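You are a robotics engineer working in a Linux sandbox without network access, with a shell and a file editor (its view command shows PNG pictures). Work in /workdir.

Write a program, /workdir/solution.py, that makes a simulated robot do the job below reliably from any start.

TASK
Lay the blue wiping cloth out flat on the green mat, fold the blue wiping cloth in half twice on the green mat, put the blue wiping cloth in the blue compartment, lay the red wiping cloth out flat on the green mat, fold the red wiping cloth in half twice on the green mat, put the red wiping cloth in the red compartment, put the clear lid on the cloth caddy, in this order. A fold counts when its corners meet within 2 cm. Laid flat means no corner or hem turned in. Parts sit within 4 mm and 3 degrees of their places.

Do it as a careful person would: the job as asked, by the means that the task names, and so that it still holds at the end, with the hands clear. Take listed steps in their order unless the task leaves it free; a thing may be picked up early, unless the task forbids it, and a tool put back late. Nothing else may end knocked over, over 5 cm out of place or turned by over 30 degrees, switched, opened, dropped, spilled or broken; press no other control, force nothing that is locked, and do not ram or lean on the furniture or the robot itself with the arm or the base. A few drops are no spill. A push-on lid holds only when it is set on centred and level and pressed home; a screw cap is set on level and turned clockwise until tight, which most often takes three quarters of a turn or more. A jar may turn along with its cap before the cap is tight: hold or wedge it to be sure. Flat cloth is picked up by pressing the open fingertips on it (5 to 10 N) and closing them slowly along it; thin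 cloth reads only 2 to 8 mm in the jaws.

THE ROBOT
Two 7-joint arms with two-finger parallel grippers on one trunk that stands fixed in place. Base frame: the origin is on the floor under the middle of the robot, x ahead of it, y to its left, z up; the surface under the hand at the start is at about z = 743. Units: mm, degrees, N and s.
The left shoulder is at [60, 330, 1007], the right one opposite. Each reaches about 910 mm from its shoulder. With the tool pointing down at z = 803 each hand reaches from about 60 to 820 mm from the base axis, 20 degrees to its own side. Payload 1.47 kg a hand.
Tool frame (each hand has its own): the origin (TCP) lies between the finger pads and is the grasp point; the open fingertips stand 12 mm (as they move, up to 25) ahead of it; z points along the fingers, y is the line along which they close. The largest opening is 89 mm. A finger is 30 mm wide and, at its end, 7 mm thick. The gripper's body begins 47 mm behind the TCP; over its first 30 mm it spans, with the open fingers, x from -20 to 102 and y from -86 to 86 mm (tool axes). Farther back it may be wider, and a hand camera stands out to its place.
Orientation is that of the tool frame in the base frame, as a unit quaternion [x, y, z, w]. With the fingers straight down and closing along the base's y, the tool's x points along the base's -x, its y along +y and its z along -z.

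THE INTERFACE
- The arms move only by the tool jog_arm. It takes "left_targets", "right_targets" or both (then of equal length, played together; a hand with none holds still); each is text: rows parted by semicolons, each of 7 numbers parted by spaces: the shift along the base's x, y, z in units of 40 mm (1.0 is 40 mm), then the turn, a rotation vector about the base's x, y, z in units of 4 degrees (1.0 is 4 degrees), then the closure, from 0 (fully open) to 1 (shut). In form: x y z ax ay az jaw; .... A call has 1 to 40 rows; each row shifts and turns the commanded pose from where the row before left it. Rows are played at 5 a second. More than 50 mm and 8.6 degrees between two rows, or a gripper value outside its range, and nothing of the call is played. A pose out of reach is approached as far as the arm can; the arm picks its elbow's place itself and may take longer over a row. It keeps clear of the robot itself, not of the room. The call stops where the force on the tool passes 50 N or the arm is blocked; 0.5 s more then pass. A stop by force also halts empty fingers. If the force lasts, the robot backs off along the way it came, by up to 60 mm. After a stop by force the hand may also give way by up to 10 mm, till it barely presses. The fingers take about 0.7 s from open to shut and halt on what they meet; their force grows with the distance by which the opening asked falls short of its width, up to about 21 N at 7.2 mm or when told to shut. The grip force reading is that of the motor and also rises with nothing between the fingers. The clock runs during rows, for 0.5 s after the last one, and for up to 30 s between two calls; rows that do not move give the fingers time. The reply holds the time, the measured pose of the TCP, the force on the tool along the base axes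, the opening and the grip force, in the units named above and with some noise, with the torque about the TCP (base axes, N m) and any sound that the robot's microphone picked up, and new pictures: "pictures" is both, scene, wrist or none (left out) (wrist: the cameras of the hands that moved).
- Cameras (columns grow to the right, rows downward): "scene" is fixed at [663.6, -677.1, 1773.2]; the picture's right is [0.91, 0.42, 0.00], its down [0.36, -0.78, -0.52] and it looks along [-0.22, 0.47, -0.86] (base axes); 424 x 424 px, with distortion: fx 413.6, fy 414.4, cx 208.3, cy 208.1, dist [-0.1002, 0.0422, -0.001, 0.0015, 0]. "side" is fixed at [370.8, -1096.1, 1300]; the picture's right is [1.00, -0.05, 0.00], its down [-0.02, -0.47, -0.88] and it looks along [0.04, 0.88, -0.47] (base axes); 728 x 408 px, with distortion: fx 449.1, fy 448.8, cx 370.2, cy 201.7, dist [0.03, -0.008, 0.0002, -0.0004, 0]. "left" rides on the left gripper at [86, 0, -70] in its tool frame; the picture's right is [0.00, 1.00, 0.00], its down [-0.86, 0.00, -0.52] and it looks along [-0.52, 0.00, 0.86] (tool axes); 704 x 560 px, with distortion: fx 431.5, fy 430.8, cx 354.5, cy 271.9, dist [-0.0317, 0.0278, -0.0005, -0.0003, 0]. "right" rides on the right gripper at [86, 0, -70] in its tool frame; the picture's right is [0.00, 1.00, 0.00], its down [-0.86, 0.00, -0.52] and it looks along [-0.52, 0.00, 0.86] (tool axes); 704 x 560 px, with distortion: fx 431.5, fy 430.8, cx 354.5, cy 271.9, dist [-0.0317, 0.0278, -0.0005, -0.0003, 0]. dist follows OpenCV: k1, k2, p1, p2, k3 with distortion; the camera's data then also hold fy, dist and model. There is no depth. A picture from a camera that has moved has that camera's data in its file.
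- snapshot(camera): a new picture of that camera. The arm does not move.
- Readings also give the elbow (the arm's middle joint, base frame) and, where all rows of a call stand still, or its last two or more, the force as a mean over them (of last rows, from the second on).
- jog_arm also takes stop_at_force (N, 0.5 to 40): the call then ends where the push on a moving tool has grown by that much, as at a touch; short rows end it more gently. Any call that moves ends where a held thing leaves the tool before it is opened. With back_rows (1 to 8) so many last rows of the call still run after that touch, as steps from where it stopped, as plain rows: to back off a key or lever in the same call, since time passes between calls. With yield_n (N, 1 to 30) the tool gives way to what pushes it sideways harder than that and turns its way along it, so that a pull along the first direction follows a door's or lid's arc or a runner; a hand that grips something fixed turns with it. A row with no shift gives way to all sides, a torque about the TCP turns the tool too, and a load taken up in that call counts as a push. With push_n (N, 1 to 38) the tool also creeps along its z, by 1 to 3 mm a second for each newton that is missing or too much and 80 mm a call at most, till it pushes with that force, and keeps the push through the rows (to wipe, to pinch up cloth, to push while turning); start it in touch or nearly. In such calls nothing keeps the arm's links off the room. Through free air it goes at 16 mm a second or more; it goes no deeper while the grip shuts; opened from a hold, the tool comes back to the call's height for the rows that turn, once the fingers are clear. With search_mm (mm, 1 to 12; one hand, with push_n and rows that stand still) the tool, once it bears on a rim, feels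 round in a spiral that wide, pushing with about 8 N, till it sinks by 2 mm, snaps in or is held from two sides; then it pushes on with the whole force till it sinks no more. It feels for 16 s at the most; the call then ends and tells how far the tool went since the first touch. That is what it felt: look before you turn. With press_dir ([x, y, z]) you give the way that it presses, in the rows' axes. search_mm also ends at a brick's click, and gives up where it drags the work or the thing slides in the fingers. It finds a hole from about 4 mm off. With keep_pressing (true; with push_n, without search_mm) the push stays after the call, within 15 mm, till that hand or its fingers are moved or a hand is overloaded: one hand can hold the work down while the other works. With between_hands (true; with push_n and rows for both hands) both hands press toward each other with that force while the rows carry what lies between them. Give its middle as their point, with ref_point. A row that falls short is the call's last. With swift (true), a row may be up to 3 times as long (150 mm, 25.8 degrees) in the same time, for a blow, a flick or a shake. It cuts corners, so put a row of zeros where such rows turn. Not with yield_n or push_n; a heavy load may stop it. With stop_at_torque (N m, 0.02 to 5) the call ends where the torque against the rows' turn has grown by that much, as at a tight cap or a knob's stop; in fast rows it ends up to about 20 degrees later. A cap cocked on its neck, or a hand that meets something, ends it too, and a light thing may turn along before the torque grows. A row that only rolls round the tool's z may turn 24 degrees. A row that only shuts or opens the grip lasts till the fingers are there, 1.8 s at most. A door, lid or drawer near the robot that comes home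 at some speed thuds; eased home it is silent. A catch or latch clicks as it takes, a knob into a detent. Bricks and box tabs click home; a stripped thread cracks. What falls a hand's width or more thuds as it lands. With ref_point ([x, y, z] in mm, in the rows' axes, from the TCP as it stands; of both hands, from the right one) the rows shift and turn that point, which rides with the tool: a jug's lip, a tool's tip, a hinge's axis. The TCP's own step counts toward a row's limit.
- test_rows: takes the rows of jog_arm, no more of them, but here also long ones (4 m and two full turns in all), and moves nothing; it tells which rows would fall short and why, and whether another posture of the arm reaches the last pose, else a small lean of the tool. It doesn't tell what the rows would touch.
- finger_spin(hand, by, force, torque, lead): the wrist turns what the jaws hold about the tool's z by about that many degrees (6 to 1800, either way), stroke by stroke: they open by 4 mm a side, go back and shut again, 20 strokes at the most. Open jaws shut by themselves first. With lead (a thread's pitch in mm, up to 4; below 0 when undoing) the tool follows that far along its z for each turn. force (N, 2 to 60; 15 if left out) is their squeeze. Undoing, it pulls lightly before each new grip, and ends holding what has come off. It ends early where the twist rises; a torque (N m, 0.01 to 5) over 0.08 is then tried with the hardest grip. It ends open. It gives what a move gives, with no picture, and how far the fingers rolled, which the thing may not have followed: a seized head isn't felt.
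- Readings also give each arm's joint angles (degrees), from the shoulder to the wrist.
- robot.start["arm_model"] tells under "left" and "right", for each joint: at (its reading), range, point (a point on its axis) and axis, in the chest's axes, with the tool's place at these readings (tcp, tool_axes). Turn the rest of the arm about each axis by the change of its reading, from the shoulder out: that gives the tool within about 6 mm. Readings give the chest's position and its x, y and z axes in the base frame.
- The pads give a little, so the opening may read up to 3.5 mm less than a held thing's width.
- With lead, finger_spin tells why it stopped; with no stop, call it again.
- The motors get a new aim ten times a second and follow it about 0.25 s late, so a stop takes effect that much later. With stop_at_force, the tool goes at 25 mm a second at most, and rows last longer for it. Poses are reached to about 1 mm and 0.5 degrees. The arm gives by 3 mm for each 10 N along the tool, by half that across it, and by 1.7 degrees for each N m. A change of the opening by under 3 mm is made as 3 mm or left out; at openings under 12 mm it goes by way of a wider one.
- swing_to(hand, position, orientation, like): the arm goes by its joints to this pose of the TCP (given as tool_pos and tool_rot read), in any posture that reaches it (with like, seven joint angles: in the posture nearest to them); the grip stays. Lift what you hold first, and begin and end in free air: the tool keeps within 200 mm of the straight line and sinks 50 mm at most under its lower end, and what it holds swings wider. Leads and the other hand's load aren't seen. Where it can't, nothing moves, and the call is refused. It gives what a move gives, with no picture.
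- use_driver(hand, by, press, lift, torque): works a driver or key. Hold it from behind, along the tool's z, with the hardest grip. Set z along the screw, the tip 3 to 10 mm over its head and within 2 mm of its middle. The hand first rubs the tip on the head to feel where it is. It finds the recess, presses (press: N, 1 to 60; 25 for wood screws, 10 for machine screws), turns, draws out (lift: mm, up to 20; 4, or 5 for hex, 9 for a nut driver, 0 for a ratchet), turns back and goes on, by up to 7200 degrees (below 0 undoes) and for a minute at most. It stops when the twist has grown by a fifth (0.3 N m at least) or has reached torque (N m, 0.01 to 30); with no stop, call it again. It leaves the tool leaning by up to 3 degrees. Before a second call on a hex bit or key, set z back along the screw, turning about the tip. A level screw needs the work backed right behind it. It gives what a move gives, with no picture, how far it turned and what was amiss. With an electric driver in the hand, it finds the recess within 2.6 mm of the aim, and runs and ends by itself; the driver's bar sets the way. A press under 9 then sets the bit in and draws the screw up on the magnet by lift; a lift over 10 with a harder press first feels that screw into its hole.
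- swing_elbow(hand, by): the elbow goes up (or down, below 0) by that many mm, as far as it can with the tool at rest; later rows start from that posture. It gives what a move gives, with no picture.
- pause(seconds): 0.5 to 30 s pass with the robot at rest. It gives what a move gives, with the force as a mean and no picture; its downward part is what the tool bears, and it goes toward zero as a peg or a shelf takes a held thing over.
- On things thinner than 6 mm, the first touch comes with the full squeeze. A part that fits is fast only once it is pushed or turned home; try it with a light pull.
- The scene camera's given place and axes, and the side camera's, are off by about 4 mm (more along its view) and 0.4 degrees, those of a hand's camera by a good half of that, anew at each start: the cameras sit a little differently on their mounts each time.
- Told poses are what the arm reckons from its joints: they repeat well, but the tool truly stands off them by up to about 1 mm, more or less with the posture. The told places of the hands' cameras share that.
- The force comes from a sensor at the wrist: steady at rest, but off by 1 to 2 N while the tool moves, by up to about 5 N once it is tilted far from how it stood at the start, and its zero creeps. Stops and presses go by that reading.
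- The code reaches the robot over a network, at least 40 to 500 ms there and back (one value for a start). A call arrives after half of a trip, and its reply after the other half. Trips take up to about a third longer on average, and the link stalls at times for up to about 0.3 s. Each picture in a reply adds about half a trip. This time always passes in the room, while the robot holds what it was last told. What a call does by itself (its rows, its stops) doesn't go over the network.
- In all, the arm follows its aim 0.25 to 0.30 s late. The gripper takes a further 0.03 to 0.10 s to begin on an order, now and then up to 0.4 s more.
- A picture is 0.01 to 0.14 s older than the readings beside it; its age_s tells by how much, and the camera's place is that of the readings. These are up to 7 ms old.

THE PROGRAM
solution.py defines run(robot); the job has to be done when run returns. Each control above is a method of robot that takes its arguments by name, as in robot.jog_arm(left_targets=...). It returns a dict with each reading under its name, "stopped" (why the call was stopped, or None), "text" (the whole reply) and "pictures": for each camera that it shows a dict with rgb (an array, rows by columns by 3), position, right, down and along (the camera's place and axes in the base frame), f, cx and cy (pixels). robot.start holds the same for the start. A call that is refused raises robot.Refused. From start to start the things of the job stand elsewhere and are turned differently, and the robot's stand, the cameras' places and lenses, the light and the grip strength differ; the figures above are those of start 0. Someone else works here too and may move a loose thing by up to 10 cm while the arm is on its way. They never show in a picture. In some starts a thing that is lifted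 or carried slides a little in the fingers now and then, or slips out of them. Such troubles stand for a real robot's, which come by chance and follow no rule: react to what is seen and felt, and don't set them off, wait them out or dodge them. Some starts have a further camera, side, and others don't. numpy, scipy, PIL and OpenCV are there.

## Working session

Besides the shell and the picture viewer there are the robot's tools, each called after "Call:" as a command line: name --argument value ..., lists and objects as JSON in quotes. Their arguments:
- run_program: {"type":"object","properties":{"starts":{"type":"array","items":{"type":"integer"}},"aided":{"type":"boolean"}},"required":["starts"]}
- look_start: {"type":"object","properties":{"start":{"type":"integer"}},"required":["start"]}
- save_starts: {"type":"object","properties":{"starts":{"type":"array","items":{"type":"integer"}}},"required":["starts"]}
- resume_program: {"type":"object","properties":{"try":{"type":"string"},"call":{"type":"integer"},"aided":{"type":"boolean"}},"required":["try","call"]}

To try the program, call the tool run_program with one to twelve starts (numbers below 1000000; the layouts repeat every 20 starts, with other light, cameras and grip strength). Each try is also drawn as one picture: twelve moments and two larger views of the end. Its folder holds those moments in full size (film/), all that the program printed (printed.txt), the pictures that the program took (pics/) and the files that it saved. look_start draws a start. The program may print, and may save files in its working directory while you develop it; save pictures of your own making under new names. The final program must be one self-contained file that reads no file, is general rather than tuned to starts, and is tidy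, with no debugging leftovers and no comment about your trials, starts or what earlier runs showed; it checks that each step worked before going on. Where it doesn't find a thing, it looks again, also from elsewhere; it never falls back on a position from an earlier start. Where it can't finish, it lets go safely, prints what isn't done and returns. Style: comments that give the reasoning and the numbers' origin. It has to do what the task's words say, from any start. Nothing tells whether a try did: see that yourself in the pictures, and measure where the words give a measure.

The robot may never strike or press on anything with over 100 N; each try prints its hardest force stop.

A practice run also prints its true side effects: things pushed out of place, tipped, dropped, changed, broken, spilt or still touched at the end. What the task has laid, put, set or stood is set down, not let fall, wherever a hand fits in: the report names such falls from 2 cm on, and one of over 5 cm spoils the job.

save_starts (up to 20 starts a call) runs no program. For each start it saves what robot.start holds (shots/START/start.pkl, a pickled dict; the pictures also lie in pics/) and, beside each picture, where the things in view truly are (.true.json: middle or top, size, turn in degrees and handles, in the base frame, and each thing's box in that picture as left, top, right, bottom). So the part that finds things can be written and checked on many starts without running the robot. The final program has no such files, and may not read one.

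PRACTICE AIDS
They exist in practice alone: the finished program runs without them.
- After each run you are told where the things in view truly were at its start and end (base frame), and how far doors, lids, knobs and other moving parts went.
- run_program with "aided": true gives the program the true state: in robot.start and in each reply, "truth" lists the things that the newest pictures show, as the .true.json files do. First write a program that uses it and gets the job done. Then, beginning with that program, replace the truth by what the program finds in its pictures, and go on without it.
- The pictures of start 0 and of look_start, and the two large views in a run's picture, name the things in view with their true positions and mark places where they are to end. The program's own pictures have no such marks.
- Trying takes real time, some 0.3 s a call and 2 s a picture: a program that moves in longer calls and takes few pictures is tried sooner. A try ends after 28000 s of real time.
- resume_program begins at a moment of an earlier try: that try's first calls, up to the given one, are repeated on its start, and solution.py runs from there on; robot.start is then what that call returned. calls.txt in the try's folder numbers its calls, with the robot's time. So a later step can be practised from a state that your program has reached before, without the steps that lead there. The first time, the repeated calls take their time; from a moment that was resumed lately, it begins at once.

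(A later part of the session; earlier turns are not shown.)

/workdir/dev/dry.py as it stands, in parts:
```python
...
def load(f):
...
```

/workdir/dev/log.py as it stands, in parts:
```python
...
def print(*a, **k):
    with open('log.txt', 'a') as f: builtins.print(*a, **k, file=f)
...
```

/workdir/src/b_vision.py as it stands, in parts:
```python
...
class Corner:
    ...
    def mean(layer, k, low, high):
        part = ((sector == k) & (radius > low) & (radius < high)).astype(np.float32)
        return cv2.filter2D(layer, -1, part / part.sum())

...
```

```bash
cd /workdir/runs && cat > ../dev/f1.py <<'EOF'
import sys,re,glob,numpy as np
def corners(l):
    m=re.findall(r'(?<![\(\d,-])(-?\d+),(-?\d+),(-?\d+)(?![\d\)])',l)
    return np.array(m[-4:],float)
for f in sorted(glob.glob('/workdir/runs/%s_*/log.txt'%sys.argv[1])):
    L=open(f).read().splitlines()
    for i,l in enumerate(L):
        if '>> fold_first' in l:
            k0=corners(l); c=k0.mean(0)
            names=[('F' if p[0]>c[0] else 'N')+('L' if p[1]>c[1] else 'R') for p in k0]
            o=[names.index(n) for n in ('NL','FL','NR','FR')]
            r=next((x for x in L[i:i+9] if x.startswith('R1')),None)
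            if r is None: continue
            print(f.split('/')[-2], r[:60])
            print('   flat', k0[o].astype(int).tolist(), 'mid L %.0f R %.0f'%((k0[o[0],0]+k0[o[1],0])/2,(k0[o[2],0]+k0[o[3],0])/2), L[i+1].strip()[:90])
            for x in L[i+2:i+5]:
                if 'hang' in x or 'laid' in x or 'pic' in x:
                    k=corners(x)[o]
                    print('   ',x.split()[1], re.findall(r'[lr]\(.*?\)w[\d.]+',x), k.astype(int).tolist(), 'top-bottom L', (k[0]-k[1]).astype(int), 'R', (k[2]-k[3]).astype(int))
EOF
python3 ../dev/f1.py 026 | tr -d "'" | sed 's/, /,/g'
```

```text
026_start0 R1 lean=15 shallow=6 taut=3 step=24 back=0 bias=0 [[-2,3,-
   flat [[282,167,13],[545,173,1],[289,-96,14],[551,-98,1]] mid L 414 R 420 pinch l [413,152] y91 w2.3 r [416,-78] y-269 w2.8 F [(6.8,0.5),(5.0,1.1)]
    hang [l(240,156,124)w2.3,r(241,-76,126)w2.8] [[225,164,6],[248,168,1],[223,-98,20],[232,-106,8]] top-bottom L [-23  -4   5] R [-9  8 12]
    laid [l(487,156,4)w2.3,r(489,-76,9)w3.2] [[371,164,14],[369,167,5],[388,-101,15],[377,-107,5]] top-bottom L [ 2 -3  9] R [11  6 10]
    pic [] [[371,164,14],[369,167,5],[383,-99,15],[372,-105,5]] top-bottom L [ 2 -3  9] R [11  6 10]
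026_start1 R1 lean=25 shallow=4 taut=3 step=24 back=0 bias=2 [[17,-11,
   flat [[368,172,1],[628,173,4],[371,-99,1],[630,-99,1]] mid L 498 R 500 pinch l [498,155] y91 w2.4 r [502,-80] y-269 w2.4 F [(8.0,0.6),(5.8,0.7)]
    hang [l(300,160,124)w2.0,r(301,-76,125)w2.4] [[297,181,2],[317,169,7],[286,-84,-2],[301,-100,17]] top-bottom L [-20  12  -5] R [-15  16 -19]
    laid [l(500,160,8)w2.0,r(500,-76,7)w2.4] [[376,185,1],[393,173,1],[366,-89,1],[405,-101,1]] top-bottom L [-17  12   0] R [-39  12   0]
    pic [] [[373,183,1],[390,172,1],[366,-89,1],[404,-101,1]] top-bottom L [-17  11   0] R [-38  12   0]
026_start1 R1 lean=15 shallow=6 taut=3 step=24 back=0 bias=2 [[20,-5,
   flat [[349,171,1],[616,171,3],[355,-104,1],[618,-102,1]] mid L 482 R 486 pinch l [486,153] y91 w2.8 r [491,-77] y-269 w2.0 F [(7.0,1.1),(3.8,1.0)]
    hang [l(252,160,124)w2.8,r(251,-75,126)w2.0] [[258,174,-2],[265,173,13],[241,-102,4],[271,-100,14]] top-bottom L [ -7   1 -15] R [-30  -2 -10]
    laid [l(500,159,6)w2.8,r(500,-74,9)w2.4] [[374,173,1],[395,168,1],[387,-105,1],[411,-107,1]] top-bottom L [-21   5   0] R [-24   2   0]
    pic [] [[368,170,1],[388,165,1],[377,-106,1],[400,-109,1]] top-bottom L [-20   5   0] R [-23   3   0]
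026_start10 R1 lean=15 shallow=4 taut=3 step=24 back=0 bias=0 [[10,-5,
   flat [[305,177,4],[576,171,3],[301,-96,1],[571,-106,1]] mid L 440 R 436 pinch l [439,150] y90 w2.8 r [438,-76] y-270 w2.8 F [(8.0,0.7),(3.5,0.8)]
    hang [l(281,153,124)w2.8,r(282,-75,126)w2.8] [[256,179,8],[299,173,3],[285,-95,5],[285,-102,4]] top-bottom L [-43   6   5] R [0 7 1]
    laid [l(480,154,5)w2.8,r(481,-75,6)w2.8] [[369,182,5],[378,176,1],[362,-94,1],[378,-101,2]] top-bottom L [-9  6  4] R [-16   7  -1]
    pic [] [[374,184,5],[384,179,1],[364,-92,1],[380,-99,2]] top-bottom L [-10   5   4] R [-16   7  -1]
026_start11 R1 lean=25 shallow=6 taut=3 step=24 back=0 bias=2 [[9,-5,-
   flat [[294,177,2],[567,173,1],[296,-98,1],[564,-102,1]] mid L 430 R 430 pinch l [430,155] y90 w2.4 r [432,-73] y-270 w2.4 F [(9.1,0.4),(6.7,1.4)]
    hang [l(237,157,123)w2.4,r(237,-76,126)w2.4] [[240,179,5],[253,172,1],[226,-97,6],[242,-102,2]] top-bottom L [-13   7   4] R [-16   5   4]
    laid [l(483,157,6)w2.4,r(484,-76,8)w2.4] [[359,175,2],[368,169,1],[369,-101,1],[385,-105,3]] top-bottom L [-9  6  1] R [-16   4  -2]
    pic [] [[356,171,3],[365,166,1],[377,-105,1],[395,-110,3]] top-bottom L [-9  5  2] R [-18   5  -2]
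026_start12 R1 lean=15 shallow=4 taut=3 step=24 back=0 bias=0 [[15,4,-
   flat [[334,270,4],[595,260,1],[328,-1,1],[589,-14,5]] mid L 464 R 458 pinch l [466,246] y88 w3.1 r [459,15] y-272 w2.4 F [(9.1,0.2),(3.9,1.2)]
    hang [l(284,252,124)w3.1,r(284,17,126)w2.4] [[308,267,7],[316,271,17],[302,-6,9],[315,-3,8]] top-bottom L [ -8  -4 -10] R [-13  -3   1]
    laid [l(483,252,4)w3.6,r(484,17,6)w2.4] [[364,268,6],[379,273,1],[364,-5,3],[368,-2,1]] top-bottom L [-15  -5   5] R [-4 -3  2]
    pic [] [[362,270,6],[377,274,1],[364,-4,3],[367,-1,1]] top-bottom L [-15  -4   5] R [-3 -3  2]
026_start13 R1 lean=15 shallow=4 taut=3 step=24 back=0 bias=2 [[6,-1,-
   flat [[293,176,1],[559,178,1],[295,-91,1],[563,-92,2]] mid L 426 R 429 pinch l [427,157] y90 w2.4 r [428,-69] y-270 w2.4 F [(8.0,0.7),(4.7,0.6)]
    hang [l(287,156,125)w2.4,r(286,-75,125)w2.4] [[283,175,5],[285,171,1],[278,-92,6],[282,-100,5]] top-bottom L [-2  4  4] R [-4  8  1]
    laid [l(485,156,5)w2.4,r(485,-75,6)w2.4] [[365,171,3],[371,170,1],[368,-95,1],[382,-106,1]] top-bottom L [-6  1  2] R [-14  11   0]
    pic [] [[364,171,3],[370,170,1],[368,-96,1],[382,-106,1]] top-bottom L [-6  1  2] R [-14  10   0]
026_start14 R1 lean=25 shallow=6 taut=3 step=24 back=0 bias=0 [[22,1,-
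   flat [[295,144,1],[563,137,1],[295,-128,1],[565,-137,1]] mid L 429 R 430 pinch l [430,117] y90 w10.7 r [432,-110] y-270 w2.9 F [(7.5,0.4),(4.8,0.7)]
    hang [l(241,111,124)w10.7,r(241,-120,126)w2.9] [[241,134,3],[262,131,17],[247,-137,7],[256,-141,2]] top-bottom L [-21   3 -14] R [-9  4  5]
    laid [l(487,111,6)w10.7,r(488,-120,8)w2.9] [[364,135,1],[387,137,1],[366,-137,1],[374,-138,1]] top-bottom L [-23  -2   0] R [-8  1  0]
    pic [] [[378,142,2],[400,143,1],[363,-131,1],[370,-133,1]] top-bottom L [-22  -1   1] R [-7  2  0]
026_start14 R1 lean=15 shallow=4 taut=3 step=24 back=0 bias=0 [[-22,8,
   flat [[308,128,1],[577,127,1],[312,-146,1],[579,-144,1]] mid L 442 R 446 pinch l [449,106] y91 w10.7 r [451,-122] y-269 w2.3 F [(6.8,0.4),(6.9,0.6)]
    hang [l(287,112,125)w10.7,r(288,-120,125)w2.3] [[279,134,1],[296,128,15],[300,-139,6],[306,-145,18]] top-bottom L [-17   6 -14] R [ -6   6 -12]
    laid [l(486,112,5)w10.7,r(488,-119,8)w2.3] [[360,128,1],[385,124,1],[371,-148,1],[398,-151,1]] top-bottom L [-25   4   0] R [-27   3   0]
    pic [] [[386,138,1],[408,130,2],[375,-139,1],[399,-143,1]] top-bottom L [-22   8  -1] R [-24   4   0]
026_start14 R1 lean=25 shallow=6 taut=3 step=24 back=0 bias=0 [[28,-2,
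   flat [[305,127,1],[575,125,1],[308,-148,1],[575,-146,1]] mid L 440 R 442 pinch l [447,105] y90 w9.9 r [447,-124] y-270 w9.9 F [(8.1,0.6),(5.1,0.6)]
    hang [l(240,112,125)w9.9,r(239,-121,125)w9.9] [[263,135,5],[259,127,17],[260,-140,2],[260,-142,15]] top-bottom L [  4   8 -12] R [  0   2 -13]
    laid [l(487,111,7)w9.9,r(487,-121,7)w9.9] [[370,138,1],[399,136,1],[363,-138,1],[385,-138,1]] top-bottom L [-29   2   0] R [-22   0   0]
    pic [] [[370,138,1],[398,136,1],[363,-138,1],[384,-138,1]] top-bottom L [-28   2   0] R [-21   0   0]
026_start16 R1 lean=25 shallow=4 taut=3 step=24 back=0 bias=0 [[10,-10,
   flat [[363,256,1],[623,215,1],[321,-16,1],[578,-53,1]] mid L 493 R 450 pinch l [495,212] y81 w2.3 r [458,-19] y-279 w2.3 F [(5.7,0.8),(4.1,0.7)]
    hang [l(301,201,125)w2.3,r(301,-35,126)w2.3] [[279,230,6],[304,219,1],[280,-37,-2],[303,-57,17]] top-bottom L [-25  11   5] R [-23  20 -19]
    laid [l(499,201,7)w2.3,r(500,-35,7)w2.3] [[389,234,2],[399,224,1],[367,-41,1],[399,-52,3]] top-bottom L [-10  10   1] R [-32  11  -2]
    pic [] [[390,235,2],[400,225,1],[367,-40,1],[399,-52,3]] top-bottom L [-10  10   1] R [-32  12  -2]
026_start16 R1 lean=25 shallow=4 taut=3 step=24 back=0 bias=2 [[66,-8,
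   flat [[362,261,1],[623,244,1],[347,-9,1],[611,-29,1]] mid L 492 R 479 pinch l [497,228] y86 w2.9 r [481,3] y-274 w2.9 F [(7.0,0.9),(7.0,0.4)]
    hang [l(300,199,125)w2.9,r(301,-31,123)w2.9] [[301,232,8],[320,204,24],[306,-36,7],[310,-36,1]] top-bottom L [-19  28 -16] R [-4  0  6]
    laid [l(499,199,6)w2.9,r(500,-31,6)w2.9] [[381,223,1],[446,214,1],[391,-49,1],[396,-39,1]] top-bottom L [-65   9   0] R [ -5 -10   0]
    pic [] [[385,224,1],[451,216,1],[391,-48,1],[396,-39,1]] top-bottom L [-66   8   0] R [-5 -9  0]
026_start16 R1 lean=25 shallow=4 taut=3 step=24 back=0 bias=2 [[20,0,0
   flat [[352,218,1],[618,222,1],[361,-55,1],[623,-51,1]] mid L 485 R 492 pinch l [495,197] y91 w10.9 r [501,-31] y-269 w2.3 F [(8.1,0.5),(7.3,0.3)]
    hang [l(300,199,123)w10.4,r(298,-33,124)w2.3] [[298,225,-1],[317,224,15],[311,-47,5],[313,-47,3]] top-bottom L [-19   1 -16] R [-2  0  2]
    laid [l(499,199,5)w10.4,r(497,-33,6)w2.3] [[380,223,1],[400,224,2],[378,-48,1],[393,-49,1]] top-bottom L [-20  -1  -1] R [-15   1   0]
    pic [] [[380,224,1],[400,224,1],[378,-48,1],[393,-50,1]] top-bottom L [-20   0   0] R [-15   2   0]
026_start3 R1 lean=15 shallow=6 taut=3 step=24 back=0 bias=2 [[17,-19,
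   flat [[304,83,1],[574,77,4],[308,-193,1],[572,-190,1]] mid L 439 R 440 pinch l [443,71] y91 w2.7 r [447,-162] y-269 w3.2 F [(6.0,0.5),(7.8,1.3)]
    hang [l(238,74,124)w2.7,r(238,-162,125)w3.2] [[243,91,3],[266,75,15],[229,-184,1],[243,-193,28]] top-bottom L [-23  16 -12] R [-14   9 -27]
    laid [l(485,73,6)w2.7,r(486,-161,9)w3.2] [[362,88,1],[379,69,1],[365,-189,1],[403,-200,10]] top-bottom L [-17  19   0] R [-38  11  -9]
    pic [] [[360,83,1],[377,64,1],[371,-194,1],[403,-203,9]] top-bottom L [-17  19   0] R [-32   9  -8]
026_start5 R1 lean=15 shallow=4 taut=3 step=24 back=0 bias=0 [[23,2,0
   flat [[314,86,1],[578,77,2],[302,-186,1],[574,-197,1]] mid L 446 R 438 pinch l [450,58] y88 w3.2 r [443,-171] y-272 w2.9 F [(7.5,0.7),(6.6,0.6)]
    hang [l(283,65,124)w3.2,r(283,-167,124)w2.9] [[308,90,8],[311,89,21],[273,-182,2],[275,-177,1]] top-bottom L [ -3   1 -13] R [-2 -5  1]
    laid [l(482,66,4)w3.2,r(482,-167,5)w2.9] [[362,94,1],[386,95,1],[357,-182,2],[368,-178,1]] top-bottom L [-24  -1   0] R [-11  -4   1]
    pic [] [[356,91,1],[379,93,1],[357,-183,2],[367,-178,1]] top-bottom L [-23  -2   0] R [-10  -5   1]
026_start7 R1 lean=15 shallow=6 taut=3 step=24 back=0 bias=2 [[8,-72,
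   flat [[337,176,3],[601,182,1],[346,-101,1],[611,-93,1]] mid L 469 R 478 pinch l [466,151] y92 w2.6 r [474,-74] y-268 w2.6 F [(6.2,0.8),(6.7,0.3)]
    hang [l(236,154,125)w2.6,r(236,-76,124)w2.6] [[229,189,14],[247,169,1],[236,-88,4],[241,-100,1]] top-bottom L [-18  20  13] R [-5 12  3]
    laid [l(484,154,6)w2.6,r(483,-76,5)w2.6] [[383,192,2],[389,119,2],[364,-82,2],[366,-94,3]] top-bottom L [-6 73  0] R [-2 12 -1]
    pic [] [[381,192,3],[389,120,2],[364,-82,3],[366,-94,3]] top-bottom L [-8 72  1] R [-2 12  0]
```

```bash
cd /workdir/runs && cat > ../dev/f2.py <<'EOF'
import sys,re,glob,numpy as np
def corners(l):
    m=re.findall(r'(?<![\(\d,-])(-?\d+),(-?\d+),(-?\d+)(?![\d\)])',l)
    return np.array(m[-4:],float)
for f in sorted(glob.glob('/workdir/runs/%s_*/log.txt'%sys.argv[1])):
    L=open(f).read().splitlines()
    for i,l in enumerate(L):
        if '>> fold_first' in l:
            k0=corners(l); c=k0.mean(0)
            names=[('F' if p[0]>c[0] else 'N')+('L' if p[1]>c[1] else 'R') for p in k0]
            o=[names.index(n) for n in ('NR','FR','FL','NL')]
        if '>> fold_second' in l:
            k0=corners(l)[o]
            r=next((x for x in L[i:i+12] if x.startswith('R2')),None)
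            if r is None: continue
            print(f.split('/')[-2], r[:60])
            print('   strip', k0.astype(int).tolist(), 'mid top %.0f bottom %.0f'%((k0[0,1]+k0[3,1])/2,(k0[1,1]+k0[2,1])/2), L[i+1].strip()[:90])
            for x in L[i+2:i+9]:
                if 'hang' in x or 'laid' in x or 'pic' in x:
                    k=corners(x)[o]
                    print('   ',x.split()[1:3], re.findall(r'[lr]\(.*?\)w[\d.]+',x), k.astype(int).tolist(), 'rel', (k-k.mean(0))[:,:2].round().astype(int).tolist())
EOF
python3 ../dev/f2.py 026 | tr -d "'" | sed 's/, /,/g'
```

```text
026_start0 R2 lean=0 shallow=6 w=60 press=10 taut=0 bias=0 35 [[-6,-4,
   strip [[383,-99,15],[372,-105,5],[369,167,5],[371,164,14]] mid top 32 bottom 31 pinch l [483,36] y182 w3.7 r [399,34] y2 w4.4 F [(5.8,2.6),(8.1,3.7)]
    [hang,l(482,227,121)w3.7] [l(482,227,121)w3.7,r(399,226,123)w4.4] [[372,193,26],[364,207,13],[377,218,10],[375,239,15]] rel [[0,-21],[-8,-7],[5,4],[3,25]]
    [laid,l(482,-14,10)w3.7] [l(482,-14,10)w3.7,r(401,-15,14)w4.4] [[352,43,1],[348,60,1],[362,77,5],[360,77,13]] rel [[-4,-21],[-8,-4],[6,13],[4,13]]
    [pic,21] [] [[351,20,1],[348,37,1],[359,53,6],[359,52,14]] rel [[-3,-20],[-6,-4],[5,12],[5,12]]
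    [pic,22] [] [[351,20,1],[348,37,1],[359,53,6],[359,52,14]] rel [[-3,-20],[-6,-4],[5,12],[5,12]]
026_start10 R2 lean=20 shallow=6 w=75 press=10 taut=4 bias=0 62 [[-22,2
   strip [[364,-92,1],[380,-99,2],[384,179,1],[374,184,5]] mid top 46 bottom 40 pinch l [475,39] y178 w3.1 r [394,42] y-2 w3.8 F [(8.0,0.7),(6.5,0.0)]
    [hang,l(474,217,115)w3.1] [l(474,217,115)w3.1,r(392,217,116)w3.8] [[377,213,15],[393,208,1],[404,264,-2],[370,237,6]] rel [[-9,-18],[7,-22],[18,34],[-16,6]]
    [laid,l(474,-17,16)w3.1] [l(474,-17,16)w3.1,r(391,-17,16)w3.8] [[376,65,1],[397,87,1],[413,117,1],[367,93,4]] rel [[-12,-26],[9,-4],[25,26],[-21,2]]
    [pic,15] [] [[379,50,1],[401,71,1],[416,100,1],[369,76,4]] rel [[-12,-24],[10,-3],[25,26],[-22,2]]
    [pic,16] [] [[379,50,1],[401,71,1],[416,100,1],[369,76,4]] rel [[-12,-24],[10,-3],[25,26],[-22,2]]
    [pic,17] [] [[379,50,1],[401,71,1],[416,100,1],[369,76,4]] rel [[-12,-24],[10,-3],[25,26],[-22,2]]
026_start11 R2 lean=20 shallow=6 w=60 press=10 taut=0 bias=0 40 [[23,-2
   strip [[377,-105,1],[395,-110,3],[365,166,1],[356,171,3]] mid top 33 bottom 28 pinch l [474,42] y182 w4.4 r [394,39] y2 w4.4 F [(7.4,3.1),(6.7,3.2)]
    [hang,l(474,229,121)w4.4] [l(474,229,121)w4.4,r(394,226,123)w4.4] [[378,184,21],[390,198,6],[381,227,8],[368,228,11]] rel [[-1,-25],[11,-11],[2,18],[-11,19]]
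    [laid,l(474,-13,13)w4.4] [l(474,-13,13)w4.4,r(394,-16,15)w4.4] [[375,64,1],[400,86,1],[377,88,1],[362,92,1]] rel [[-4,-18],[22,4],[-2,6],[-16,10]]
    [pic,20] [] [[389,58,1],[418,74,1],[394,82,1],[380,88,1]] rel [[-6,-18],[23,-2],[-1,6],[-15,12]]
    [pic,21] [] [[389,58,1],[418,74,1],[394,82,1],[380,88,1]] rel [[-6,-18],[23,-2],[-1,6],[-15,12]]
026_start12 R2 lean=0 shallow=4 w=75 press=10 taut=4 bias=0 42 [[0,0,-
   strip [[364,-4,3],[367,-1,1],[377,274,1],[362,270,6]] mid top 133 bottom 136 pinch l [470,133] y179 w3.6 r [387,134] y-1 w4.8 F [(8.4,0.1),(6.6,1.0)]
    [hang,l(470,269,113)w3.6] [l(470,269,113)w3.6,r(385,269,115)w4.8] [[372,235,13],[365,268,9],[382,273,1],[362,276,10]] rel [[2,-28],[-5,5],[12,10],[-8,13]]
    [laid,l(472,82,14)w3.6] [l(472,82,14)w3.6,r(385,82,13)w4.8] [[360,149,1],[366,168,1],[379,181,2],[357,174,4]] rel [[-6,-19],[0,0],[14,13],[-8,6]]
    [pic,9] [] [[360,141,1],[367,161,1],[382,177,2],[359,166,5]] rel [[-7,-20],[0,0],[15,16],[-8,5]]
    [pic,10] [] [[360,141,1],[367,161,1],[382,177,2],[359,166,5]] rel [[-7,-20],[0,0],[15,16],[-8,5]]
026_start13 R2 lean=20 shallow=4 w=60 press=10 taut=0 bias=0 32 [[-8,7,
   strip [[368,-96,1],[382,-106,1],[370,170,1],[364,171,3]] mid top 38 bottom 32 pinch l [474,38] y182 w2.7 r [391,35] y2 w3.7 F [(4.2,3.2),(4.4,4.0)]
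    [hang,l(474,182,121)w2.7] [l(474,182,121)w2.7,r(391,178,122)w3.7] [[369,177,8],[381,167,1],[381,202,3],[374,199,9]] rel [[-7,-9],[5,-19],[5,16],[-2,13]]
    [laid,l(475,-13,15)w2.7] [l(475,-13,15)w2.7,r(392,-15,15)w3.1] [[361,72,1],[383,78,1],[378,98,1],[364,91,1]] rel [[-10,-13],[12,-7],[6,13],[-8,6]]
    [pic,23] [] [[361,72,1],[383,79,1],[378,99,1],[364,93,1]] rel [[-10,-14],[12,-7],[6,13],[-8,7]]
    [pic,24] [] [[361,72,1],[383,79,1],[378,99,1],[364,93,1]] rel [[-10,-14],[12,-7],[6,13],[-8,7]]
026_start16 R2 lean=0 shallow=4 w=75 press=10 taut=4 bias=0 48 [[-14,18
   strip [[378,-48,1],[393,-50,1],[400,224,1],[380,224,1]] mid top 88 bottom 87 pinch l [490,83] y179 w4.7 r [411,85] y-1 w4.4 F [(5.8,-0.5),(6.5,0.4)]
    [hang,l(491,218,113)w4.7] [l(491,218,113)w4.7,r(406,215,113)w4.4] [[395,187,17],[402,186,4],[396,207,1],[379,225,1]] rel [[2,-14],[9,-15],[3,6],[-14,24]]
    [laid,l(491,32,10)w4.7] [l(491,32,10)w4.7,r(407,29,10)w4.4] [[380,87,4],[406,105,1],[399,135,1],[378,136,1]] rel [[-11,-29],[15,-11],[8,19],[-13,20]]
    [pic,27] [] [[379,73,2],[404,89,1],[396,118,1],[374,117,1]] rel [[-9,-26],[16,-10],[8,19],[-14,18]]
    [pic,28] [] [[379,73,2],[404,89,1],[396,118,1],[374,117,1]] rel [[-9,-26],[16,-10],[8,19],[-14,18]]
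```

```bash
cd /workdir/runs && nproc && free -g | head -2 && which gcc cc g++ clang; for s in 1 7 10 5; do echo == $s; grep -v "hang\|laid\| pic \|hem way" 026_start$s/log.txt | sed -n '/FLAT/,/LATE/p' | cut -c1-150; done
```

```text
2
               total        used        free      shared  buff/cache   available
Mem:               3           0           3           0           0           3
== 1
 76s FLAT 368,172,1 371,-99,1 630,-99,1 628,173,4 0.96
 76s >> fold_first 368,172,1 371,-99,1 630,-99,1 628,173,4 0.96
     pinch l [498, 155] y91 w2.4 r [502, -80] y-269 w2.4 F [(8.0, 0.6), (5.8, 0.7)]
     seen sides [149, 287, 158, 284] cut 9 dent 6 area 0.555 at [440, 42] +0
R1 lean=25 shallow=4 taut=3 step=24 back=0 bias=2 [[17, -11, 0], [38, -12, 0]] sides [149, 287, 158, 284] cut 9 dent 6 area 0.555 at [440, 42] +0
     seen sides [149, 288, 160, 284] cut 8 dent 6 area 0.558 at [440, 42] +0
     pinch l [397, 168] y88 w2.4 r [389, -68] y-272 w2.8 F [(9.7, 1.7), (6.4, 1.9)]
118s << lay_by_hem 380,174,1 384,-100,1 624,-102,1 624,170,3 0.9
     seen sides [256, 280, 250, 283] cut 9 dent 6 area 0.904 at [501, 39] +0
122s >> smooth 380,174,1 384,-100,1 624,-102,1 624,170,3 0.9
     seen sides [277, 272, 273, 277] cut 6 dent 5 area 0.961 at [486, 38] +1
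149s FLAT 349,171,1 355,-104,1 618,-102,1 616,171,3 0.96
149s >> fold_first 349,171,1 355,-104,1 618,-102,1 616,171,3 0.96
     pinch l [486, 153] y91 w2.8 r [491, -77] y-269 w2.0 F [(7.0, 1.1), (3.8, 1.0)]
     seen sides [149, 281, 142, 285] cut 6 dent 4 area 0.525 at [441, 36] +1
R1 lean=15 shallow=6 taut=3 step=24 back=0 bias=2 [[20, -5, 0], [23, -3, 0]] sides [149, 281, 142, 285] cut 6 dent 4 area 0.525 at [441, 36] +1
     seen sides [148, 281, 143, 285] cut 6 dent 4 area 0.525 at [441, 36] +2
     pinch l [391, 155] y92 w3.6 r [398, -86] y-268 w2.8 F [(6.3, 2.2), (4.0, 2.0)]
192s << lay_by_hem 385,181,1 373,-94,3 341,-76,1 408,179,1 0.48
     seen sides [147, 276, 122, 285] cut 13 dent 10 area 0.484 at [433, 42] -10
     pinch l [498, 148] y76 w2.4 r [440, -87] y-284 w10.0 F [(5.6, 2.4), (3.6, 2.9)]
216s << lay_by_hem 475,179,4 461,-95,2 417,-85,2 451,184,1 0.54
     seen sides [152, 284, 154, 280] cut 4 dent 5 area 0.551 at [508, 43] -7
220s >> unfurl 475,179,4 461,-95,2 417,-85,2 451,184,1 0.54
     pinch l [570, 162] y88 w9.2 F [(4.8, 2.5)]
     pinch r [376, 90] y-245 w2.8 F [(3.1, 2.7)]
span 277
     pinch l [400, -30] y257 w3.2 F [(3.2, 1.7)]
span 193
     seen sides [243, 175, 251, 187] cut 26 dent 17 area 0.569 at [485, 87] +13
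     pinch l [601, 63] y201 w2.8 r [397, -7] y-159 w2.4 F [(8.2, 2.9), (3.1, 2.8)]
318s << lay_by_hem 491,145,2 554,-107,1 349,-79,1 400,169,1 0.72
     seen sides [197, 251, 231, 294] cut 24 dent 17 area 0.735 at [463, 39] -5
321s >> smooth 491,145,2 554,-107,1 349,-79,1 400,169,1 0.72
     seen sides [202, 245, 239, 281] cut 28 dent 18 area 0.733 at [471, 42] -6
     pinch l [547, 149] y95 w2.4 r [561, -73] y-265 w6.0 F [(3.9, 2.3), (4.2, 2.6)]
372s << lay_by_hem 495,157,17 559,-104,10 366,-95,1 395,159,1 0.68
     seen sides [182, 250, 224, 291] cut 25 dent 17 area 0.695 at [462, 35] -1
     pinch l [401, 141] y87 w2.4 r [390, -78] y-273 w2.8 F [(5.6, 1.5), (3.2, 1.7)]
396s << lay_by_hem 623,188,1 609,-84,5 382,-88,1 389,173,1 0.88
     seen sides [256, 267, 250, 286] cut 15 dent 10 area 0.887 at [498, 56] +1
399s >> smooth 623,188,1 609,-84,5 382,-88,1 389,173,1 0.88
     seen sides [275, 266, 266, 282] cut 13 dent 9 area 0.940 at [487, 52] +3
428s >> smooth 616,188,1 604,-85,6 363,-95,1 364,167,1 0.94
     seen sides [275, 264, 270, 277] cut 11 dent 10 area 0.937 at [482, 48] +3
     pinch l [584, 168] y89 w2.8 r [579, -67] y-271 w4.0 F [(4.1, 1.5), (5.3, 2.9)]
475s << lay_by_hem 615,164,1 565,-100,3 336,-88,1 357,178,1 0.89
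     seen sides [269, 265, 248, 284] cut 9 dent 7 area 0.900 at [468, 48] -4
478s >> smooth 615,164,1 565,-100,3 336,-88,1 357,178,1 0.89
     seen sides [273, 262, 273, 280] cut 8 dent 13 area 0.946 at [483, 45] -6
503s >> smooth 633,164,1 597,-107,7 342,-88,1 370,179,1 0.94
     seen sides [276, 266, 276, 280] cut 7 dent 11 area 0.962 at [490, 45] -5
     pinch l [613, 153] y84 w2.8 r [588, -86] y-276 w2.4 F [(2.9, 1.8), (3.5, 1.5)]
549s << lay_by_hem 576,177,1 574,-93,1 334,-98,1 334,169,1 0.89
     seen sides [257, 281, 250, 280] cut 11 dent 7 area 0.903 at [450, 46] +1
553s >> smooth 576,177,1 574,-93,1 334,-98,1 334,169,1 0.89
LATE
== 7
159s FLAT 337,176,3 346,-101,1 611,-93,1 601,182,1 0.95
159s >> fold_first 337,176,3 346,-101,1 611,-93,1 601,182,1 0.95
     pinch l [466, 151] y92 w2.6 r [474, -74] y-268 w2.6 F [(6.2, 0.8), (6.7, 0.3)]
     seen sides [124, 273, 142, 289] cut 8 dent 6 area 0.474 at [432, 42] -1
R1 lean=15 shallow=6 taut=3 step=24 back=0 bias=2 [[8, -72, -1], [2, -12, 0]] sides [124, 273, 142, 289] cut 8 dent 6 area 0.474 at [432, 42] -1
     seen sides [125, 273, 142, 290] cut 7 dent 5 area 0.475 at [433, 42] -1
     pinch l [404, 170] y87 w2.6 r [391, -79] y-273 w2.6 F [(8.3, 1.8), (7.8, 2.0)]
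203s << lay_by_hem 322,187,2 287,-83,1 549,-119,1 575,155,5 0.95
     seen sides [260, 274, 268, 282] cut 6 dent 4 area 0.933 at [433, 32] -7
207s >> smooth 322,187,2 287,-83,1 549,-119,1 575,155,5 0.95
     seen sides [270, 271, 268, 274] cut 4 dent 4 area 0.936 at [425, 35] -7
     pinch l [544, 139] y83 w2.6 r [517, -96] y-277 w2.6 F [(2.4, 1.9), (4.0, 1.7)]
256s << lay_by_hem 284,148,2 324,-123,1 543,-95,4 544,180,5 0.88
     seen sides [261, 265, 221, 290] cut 11 dent 14 area 0.850 at [423, 32] +8
261s >> smooth 284,148,2 324,-123,1 543,-95,4 544,180,5 0.88
     seen sides [264, 270, 274, 271] cut 7 dent 6 area 0.931 at [442, 29] +9
288s >> smooth 291,149,3 337,-125,1 600,-85,1 553,186,5 0.95
     seen sides [265, 268, 270, 273] cut 6 dent 5 area 0.927 at [454, 33] +8
     pinch l [331, 139] y99 w2.6 r [370, -99] y-261 w2.6 F [(6.6, 1.9), (7.2, 1.2)]
335s << lay_by_hem 327,176,2 328,-99,1 580,-101,1 578,174,5 0.91
     seen sides [252, 274, 252, 281] cut 5 dent 4 area 0.891 at [452, 36] +1
339s >> smooth 327,176,2 328,-99,1 580,-101,1 578,174,5 0.91
     seen sides [269, 267, 266, 276] cut 3 dent 6 area 0.932 at [440, 36] +1
366s >> smooth 301,172,2 309,-103,1 574,-100,1 569,176,5 0.94
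     seen sides [270, 269, 266, 274] cut 3 dent 5 area 0.933 at [437, 36] +1
     pinch l [540, 156] y92 w2.6 r [548, -83] y-268 w2.6 F [(7.1, 2.2), (1.7, 1.7)]
414s << lay_by_hem 286,152,3 321,-120,1 541,-96,2 545,180,4 0.87
     seen sides [264, 264, 223, 289] cut 10 dent 14 area 0.855 at [424, 34] +6
418s >> smooth 286,152,3 321,-120,1 541,-96,2 545,180,4 0.87
     seen sides [266, 268, 274, 272] cut 7 dent 7 area 0.931 at [450, 30] +10
448s >> smooth 296,147,3 350,-126,1 611,-80,1 557,188,5 0.95
     seen sides [268, 269, 270, 272] cut 7 dent 6 area 0.931 at [462, 37] +9
     pinch l [338, 141] y100 w2.6 r [381, -96] y-260 w2.6 F [(7.3, 2.0), (6.4, 1.3)]
498s << lay_by_hem 330,177,2 331,-100,1 578,-101,1 576,175,5 0.91
     seen sides [248, 275, 250, 280] cut 6 dent 4 area 0.881 at [452, 36] +0
502s >> smooth 330,177,2 331,-100,1 578,-101,1 576,175,5 0.91
     seen sides [271, 268, 265, 276] cut 3 dent 6 area 0.933 at [437, 36] +0
527s >> smooth 300,173,2 306,-103,1 569,-102,1 568,174,5 0.95
     seen sides [271, 269, 263, 273] cut 2 dent 5 area 0.927 at [434, 36] +1
     pinch l [538, 156] y91 w2.3 r [544, -85] y-269 w2.3 F [(6.8, 2.4), (3.6, 1.5)]
571s << lay_by_hem 290,171,2 299,-103,1 542,-98,1 537,178,5 0.89
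     seen sides [250, 277, 243, 280] cut 5 dent 4 area 0.876 at [419, 35] +2
575s >> smooth 290,171,2 299,-103,1 542,-98,1 537,178,5 0.89
     seen sides [266, 269, 267, 272] cut 5 dent 5 area 0.924 at [428, 38] +3
604s >> smooth 292,172,3 306,-104,1 571,-92,1 554,182,4 0.94
     seen sides [268, 271, 265, 273] cut 5 dent 4 area 0.928 at [443, 45] +1
     pinch l [334, 163] y92 w2.3 r [342, -77] y-268 w2.6 F [(5.1, 2.0), (5.1, 1.4)]
651s << lay_by_hem 323,183,2 283,-89,1 549,-121,1 578,152,5 0.95
     seen sides [260, 275, 267, 281] cut 6 dent 4 area 0.935 at [432, 28] -6
655s >> smooth 323,183,2 283,-89,1 549,-121,1 578,152,5 0.95
     seen sides [271, 272, 267, 275] cut 2 dent 4 area 0.942 at [424, 31] -7
     pinch l [545, 136] y83 w2.6 r [518, -101] y-277 w2.3 F [(4.7, 2.1), (2.4, 1.4)]
702s << lay_by_hem 292,180,2 294,-96,1 545,-98,1 548,179,4 0.92
     seen sides [259, 275, 252, 281] cut 4 dent 3 area 0.907 at [421, 40] +0
706s >> smooth 292,180,2 294,-96,1 545,-98,1 548,179,4 0.92
LATE
== 10
272s FLAT 305,177,4 301,-96,1 571,-106,1 576,171,3 0.96
272s >> fold_first 305,177,4 301,-96,1 571,-106,1 576,171,3 0.96
     pinch l [439, 150] y90 w2.8 r [438, -76] y-270 w2.8 F [(8.0, 0.7), (3.5, 0.8)]
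     seen sides [138, 274, 140, 283] cut 7 dent 6 area 0.492 at [435, 40] -1
R1 lean=15 shallow=4 taut=3 step=24 back=0 bias=0 [[10, -5, -4], [-16, 7, -1]] sides [138, 274, 140, 283] cut 7 dent 6 area 0.492 at [435, 40] -1
294s >> fold_second 374,184,5 364,-92,1 380,-99,2 384,179,1 0.51
     pinch l [475, 39] y178 w3.1 r [394, 42] y-2 w3.8 F [(8.0, 0.7), (6.5, 0.0)]
     seen sides [142, 159, 152, 158] cut 11 dent 13 area 0.297 at [443, 9] -1
R2 lean=20 shallow=6 w=75 press=10 taut=4 bias=0 62 [[-22, 2, 2], [-12, -24, -1], [10, -3, -1], [25, 26, -1]] sides [142, 159, 152, 158] cut 11 dent 1
     seen sides [143, 157, 150, 158] cut 11 dent 13 area 0.295 at [442, 9] -2
331s >> unfurl 369,76,4 379,50,1 401,71,1 416,100,1 0.31
     pinch l [486, -45] y81 w2.8 F [(7.2, 3.6)]
     seen sides [174, 148, 122, 143] cut 34 dent 29 area 0.244 at [349, 175] +42
364s >> unfurl 356,168,5 305,120,1 374,80,2 361,148,1 0.26
     pinch l [367, 111] y53 w0.0 F [(8.2, 2.5)]
    ~~~~~~~~~~~~~~~~^^^^^^^
  File "solution.py", line 704, in check_holds
    raise Trouble("the %s hand holds no cloth" % h)
<run_path>.Trouble: the left hand holds no cloth
371s >> recover 367,159,4 313,110,1 393,71,2 375,139,1 0.28
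     seen sides [147, 115, 149, 181] cut 28 dent 25 area 0.253 at [358, 163] -43
378s >> unfurl 367,159,4 313,110,1 393,71,2 375,139,1 0.28
     pinch l [383, 101] y59 w0.0 F [(9.9, 2.5)]
    ~~~~~~~~~~~~~~~~^^^^^^^
  File "solution.py", line 704, in check_holds
    raise Trouble("the %s hand holds no cloth" % h)
<run_path>.Trouble: the left hand holds no cloth
385s >> recover 378,150,4 327,97,1 413,65,2 388,131,1 0.28
     seen sides [148, 110, 152, 186] cut 21 dent 20 area 0.260 at [365, 152] -37
394s >> unfurl 378,150,4 327,97,1 413,65,2 388,131,1 0.28
     pinch l [398, 93] y63 w2.8 F [(8.1, 2.6)]
     pinch r [402, 179] y-163 w3.1 F [(2.9, 2.9)]
span 187
     seen sides [239, 235, 222, 286] cut 17 dent 13 area 0.745 at [447, 15] +9
     pinch l [350, 108] y100 w2.8 r [390, -117] y-260 w2.4 F [(5.8, 1.4), (5.0, 1.4)]
466s << lay_by_hem 323,-97,1 328,175,5 581,167,6 565,-99,5 0.89
     seen sides [254, 271, 249, 267] cut 5 dent 8 area 0.864 at [448, 39] -2
470s >> smooth 323,-97,1 328,175,5 581,167,6 565,-99,5 0.89
     seen sides [264, 264, 268, 268] cut 5 dent 8 area 0.904 at [436, 38] -2
497s >> smooth 294,-96,1 307,176,5 573,167,6 560,-99,6 0.93
     seen sides [264, 265, 267, 267] cut 4 dent 8 area 0.905 at [433, 38] -2
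     pinch l [543, 150] y87 w2.8 r [533, -78] y-273 w2.8 F [(6.6, 1.9), (3.2, 1.8)]
542s << lay_by_hem 283,-102,1 288,170,6 542,176,1 549,-94,1 0.93
     seen sides [254, 270, 266, 273] cut 7 dent 6 area 0.902 at [417, 36] +1
546s >> smooth 283,-102,1 288,170,6 542,176,1 549,-94,1 0.93
     seen sides [265, 270, 267, 266] cut 3 dent 7 area 0.913 at [428, 38] +2
576s >> smooth 299,-104,1 294,170,7 562,179,1 565,-94,1 0.94
     seen sides [265, 269, 265, 265] cut 3 dent 7 area 0.908 at [434, 40] +3
     pinch l [324, 152] y92 w2.4 r [331, -85] y-268 w2.8 F [(5.5, 2.3), (5.8, 1.5)]
623s << lay_by_hem 322,-96,1 325,177,5 578,185,3 578,-90,1 0.91
     seen sides [255, 273, 260, 269] cut 6 dent 5 area 0.890 at [448, 44] +2
628s >> smooth 322,-96,1 325,177,5 578,185,3 578,-90,1 0.91
     seen sides [265, 268, 268, 268] cut 3 dent 6 area 0.917 at [440, 44] +2
655s >> smooth 306,-98,1 304,175,5 571,184,3 572,-91,2 0.95
LATE
== 5
172s FLAT 314,86,1 302,-186,1 574,-197,1 578,77,2 0.96
172s >> fold_first 314,86,1 302,-186,1 574,-197,1 578,77,2 0.96
     pinch l [450, 58] y88 w3.2 r [443, -171] y-272 w2.9 F [(7.5, 0.7), (6.6, 0.6)]
     seen sides [145, 281, 139, 283] cut 7 dent 7 area 0.509 at [426, -47] +0
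R1 lean=15 shallow=4 taut=3 step=24 back=0 bias=0 [[23, 2, 0], [10, 5, -1]] sides [145, 281, 139, 283] cut 7 dent 7 area 0.509 at [426, -47] +0
     seen sides [145, 280, 139, 283] cut 7 dent 7 area 0.509 at [426, -47] +0
     pinch l [380, 73] y90 w2.5 r [381, -167] y-270 w3.2 F [(7.7, 2.2), (8.9, 2.0)]
218s << lay_by_hem 328,84,1 340,-188,1 352,-182,1 373,-44,1 0.49
     seen sides [145, 266, 140, 290] cut 16 dent 13 area 0.498 at [399, -52] +0
     pinch l [353, 68] y93 w2.9 r [365, -169] y-267 w3.2 F [(10.3, 1.6), (9.9, 2.0)]
245s << lay_by_hem 324,81,1 343,-191,1 366,-181,1 381,-54,1 0.5
     seen sides [149, 260, 141, 291] cut 19 dent 14 area 0.499 at [397, -54] +3
250s >> unfurl 324,81,1 343,-191,1 366,-181,1 381,-54,1 0.5
     pinch l [444, -172] y92 w4.0 F [(6.6, 2.8)]
     pinch r [428, 34] y-258 w2.9 F [(3.8, 2.3)]
span 181
     seen sides [140, 236, 161, 242] cut 20 dent 15 area 0.439 at [520, -40] -2
     pinch l [547, 49] y276 w5.5 r [569, -140] y-264 w2.5 F [(8.8, 5.0), (4.3, 2.2)]
329s << lay_by_hem 399,-123,3 413,60,2 423,5,3 507,-162,1 0.41
     seen sides [137, 233, 158, 232] cut 18 dent 12 area 0.412 at [478, -29] -3
     pinch l [447, 83] y84 w2.9 r [427, -109] y-276 w2.9 F [(3.7, 2.9), (3.4, 1.5)]
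359s << lay_by_hem 298,-155,1 356,29,5 504,-107,10 550,-186,6 0.68
     seen sides [259, 179, 274, 239] cut 19 dent 15 area 0.682 at [427, -71] -7
364s >> unfurl 298,-155,1 356,29,5 504,-107,10 550,-186,6 0.68
     pinch l [529, -169] y85 w2.5 F [(3.0, 2.1)]
     pinch r [430, 92] y-135 w4.0 F [(5.4, 2.2)]
span 171
     seen sides [245, 281, 521, 142] cut 162 dent 44 area 0.479 at [474, -40] +7
422s >> unfurl 334,31,1 458,-89,1 538,-105,28 521,42,18 0.48
     pinch l [362, 15] y101 w2.9 F [(4.5, 1.8)]
     pinch r [410, 24] y-269 w4.0 F [(4.3, 2.1)]
span 333
     pinch l [473, -101] y263 w3.2 F [(4.4, 2.7)]
span 137
    r = f(self, *a, **k)
  File "solution.py", line 929, in unfurl
    raise Trouble("the hands hold the cloth too near together")
<run_path>.Trouble: the hands hold the cloth too near together
492s >> recover 555,122,1 468,-88,20 559,-244,3 449,-62,1 0.36
LATEwhich: no gcc in (/usr/local/sbin:/usr/local/bin:/usr/sbin:/usr/bin:/sbin:/bin)
which: no cc in (/usr/local/sbin:/usr/local/bin:/usr/sbin:/usr/bin:/sbin:/bin)
which: no g++ in (/usr/local/sbin:/usr/local/bin:/usr/sbin:/usr/bin:/sbin:/bin)
which: no clang in (/usr/local/sbin:/usr/local/bin:/usr/sbin:/usr/bin:/sbin:/bin)
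```

```bash
cd /workdir && grep -n "pic\|FLAT" runs/026_start13/log.txt | sed -n 15,40p | cut -c1-110; PLAIN=1 R=165 python3 dev/show.py 2 660 runs/026_start0/k_19.pkl runs/026_start0/k_20.pkl runs/026_start0/k_22.pkl runs/026_start13/k_24.pkl
```

```text
43:141s pic 15 right 453,137,137 437,100,66 408,39,197 489,74,365 0.14
46:153s pic 16 right 375,236,-2 360,96,1 325,199,13 398,351,27 0.45
51:180s pic 17 left 353,6,4 554,-121,1 493,84,1 534,127,1 0.5
56:205s pic 18 right 291,145,1 368,-98,1 583,-76,4 545,184,1 0.85
63:231s pic 19 right 284,175,1 292,-91,1 544,-90,1 544,176,1 0.91
66:260s pic 20 right 289,173,1 295,-91,1 563,-92,2 555,178,1 0.94
69:278s pic 21 right 293,176,1 295,-91,1 563,-92,2 559,178,1 0.94
71:278s FLAT 293,176,1 295,-91,1 563,-92,2 559,178,1 0.94
76:301s pic 22 right 364,171,3 368,-96,1 382,-106,1 370,170,1 0.5
83:332s pic 23 right 364,93,1 361,72,1 383,79,1 378,99,1 0.26
84:335s pic 24 right 364,93,1 361,72,1 383,79,1 378,99,1 0.26
89:355s pic 25 right 271,-199,2 261,-220,2 289,-184,2 287,-188,6 0.27
91:359s pic 26 left 552,368,7 603,338,-2 581,277,15 660,434,-2 0.29
92:361s pic 27 left 552,368,7 603,338,-2 581,277,15 660,434,-2 0.29
97:374s pic 28 right 398,65,170 498,92,81 443,123,156 425,106,347 0.14
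100:387s pic 29 right 310,161,10 405,66,1 364,194,1 324,359,-2 0.41
110:409s pic 30 right 309,-10,9 330,-142,-2 371,-17,1 432,87,3 0.37
115:424s pic 31 right 423,88,182 477,27,88 471,118,198 440,94,375 0.13
118:437s pic 32 right 293,187,2 427,90,10 371,295,-2 351,354,8 0.31
127:461s pic 33 right 385,-75,9 305,-108,1 270,141,6 431,153,14 0.59
139:477s pic 34 right 385,-75,9 305,-108,1 270,141,6 431,153,14 0.59
151:493s pic 35 right 385,-75,9 305,-108,1 270,141,6 431,153,14 0.59
163:510s pic 36 right 385,-75,9 305,-108,1 270,141,6 431,153,14 0.59
175:528s pic 37 right 385,-75,9 305,-108,1 270,141,6 431,153,14 0.59
187:543s pic 38 right 385,-75,9 305,-108,1 270,141,6 431,153,14 0.59
199:560s pic 39 right 385,-75,9 305,-108,1 270,141,6 431,153,14 0.59
```

View /workdir/t.png

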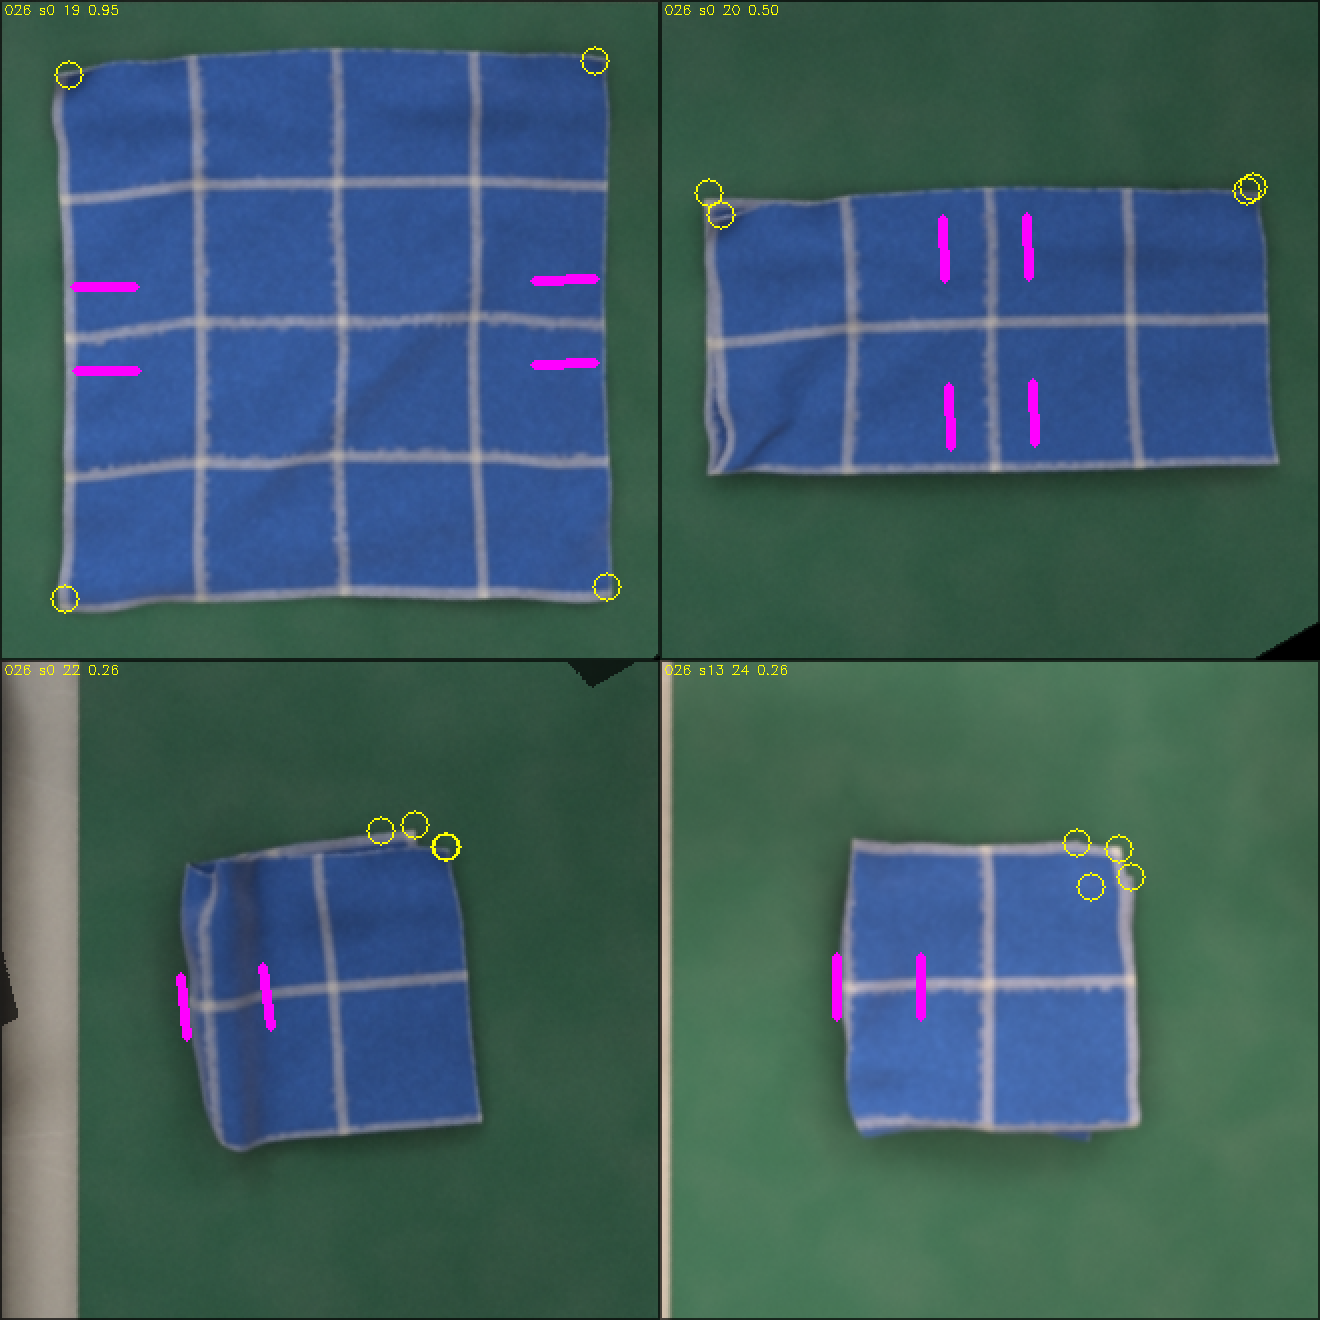

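```bash
cd /workdir && python3 - <<'EOF'
import pickle,cv2,numpy as np
ims=[]
for f in ['runs/026_start0/k_03.pkl','runs/026_start0/k_13.pkl']:
    shot=pickle.load(open(f,'rb'))[0]
    im=shot['rgb'][:,:,::-1]
    b=(im[...,0].astype(int)>1.4*im[...,2])&(im[...,0]>1.13*im[...,1])
    n,l,st,c=cv2.connectedComponentsWithStats(b.astype(np.uint8)); 
    ys,xs=np.nonzero(cv2.morphologyEx(b.astype(np.uint8),cv2.MORPH_OPEN,np.ones((9,9))))
    cx,cy=int(np.median(xs)),int(np.median(ys))
    x0=np.clip(cx-140,0,704-280); y0=np.clip(cy-180,0,560-360)
    ims.append(cv2.resize(np.clip(im[y0:y0+360,x0:x0+280]*1.5,0,255).astype(np.uint8),None,fx=2.4,fy=2.4,interpolation=cv2.INTER_CUBIC))
cv2.imwrite('t.png',np.hstack(ims))
EOF
```

```text
(no output)
```

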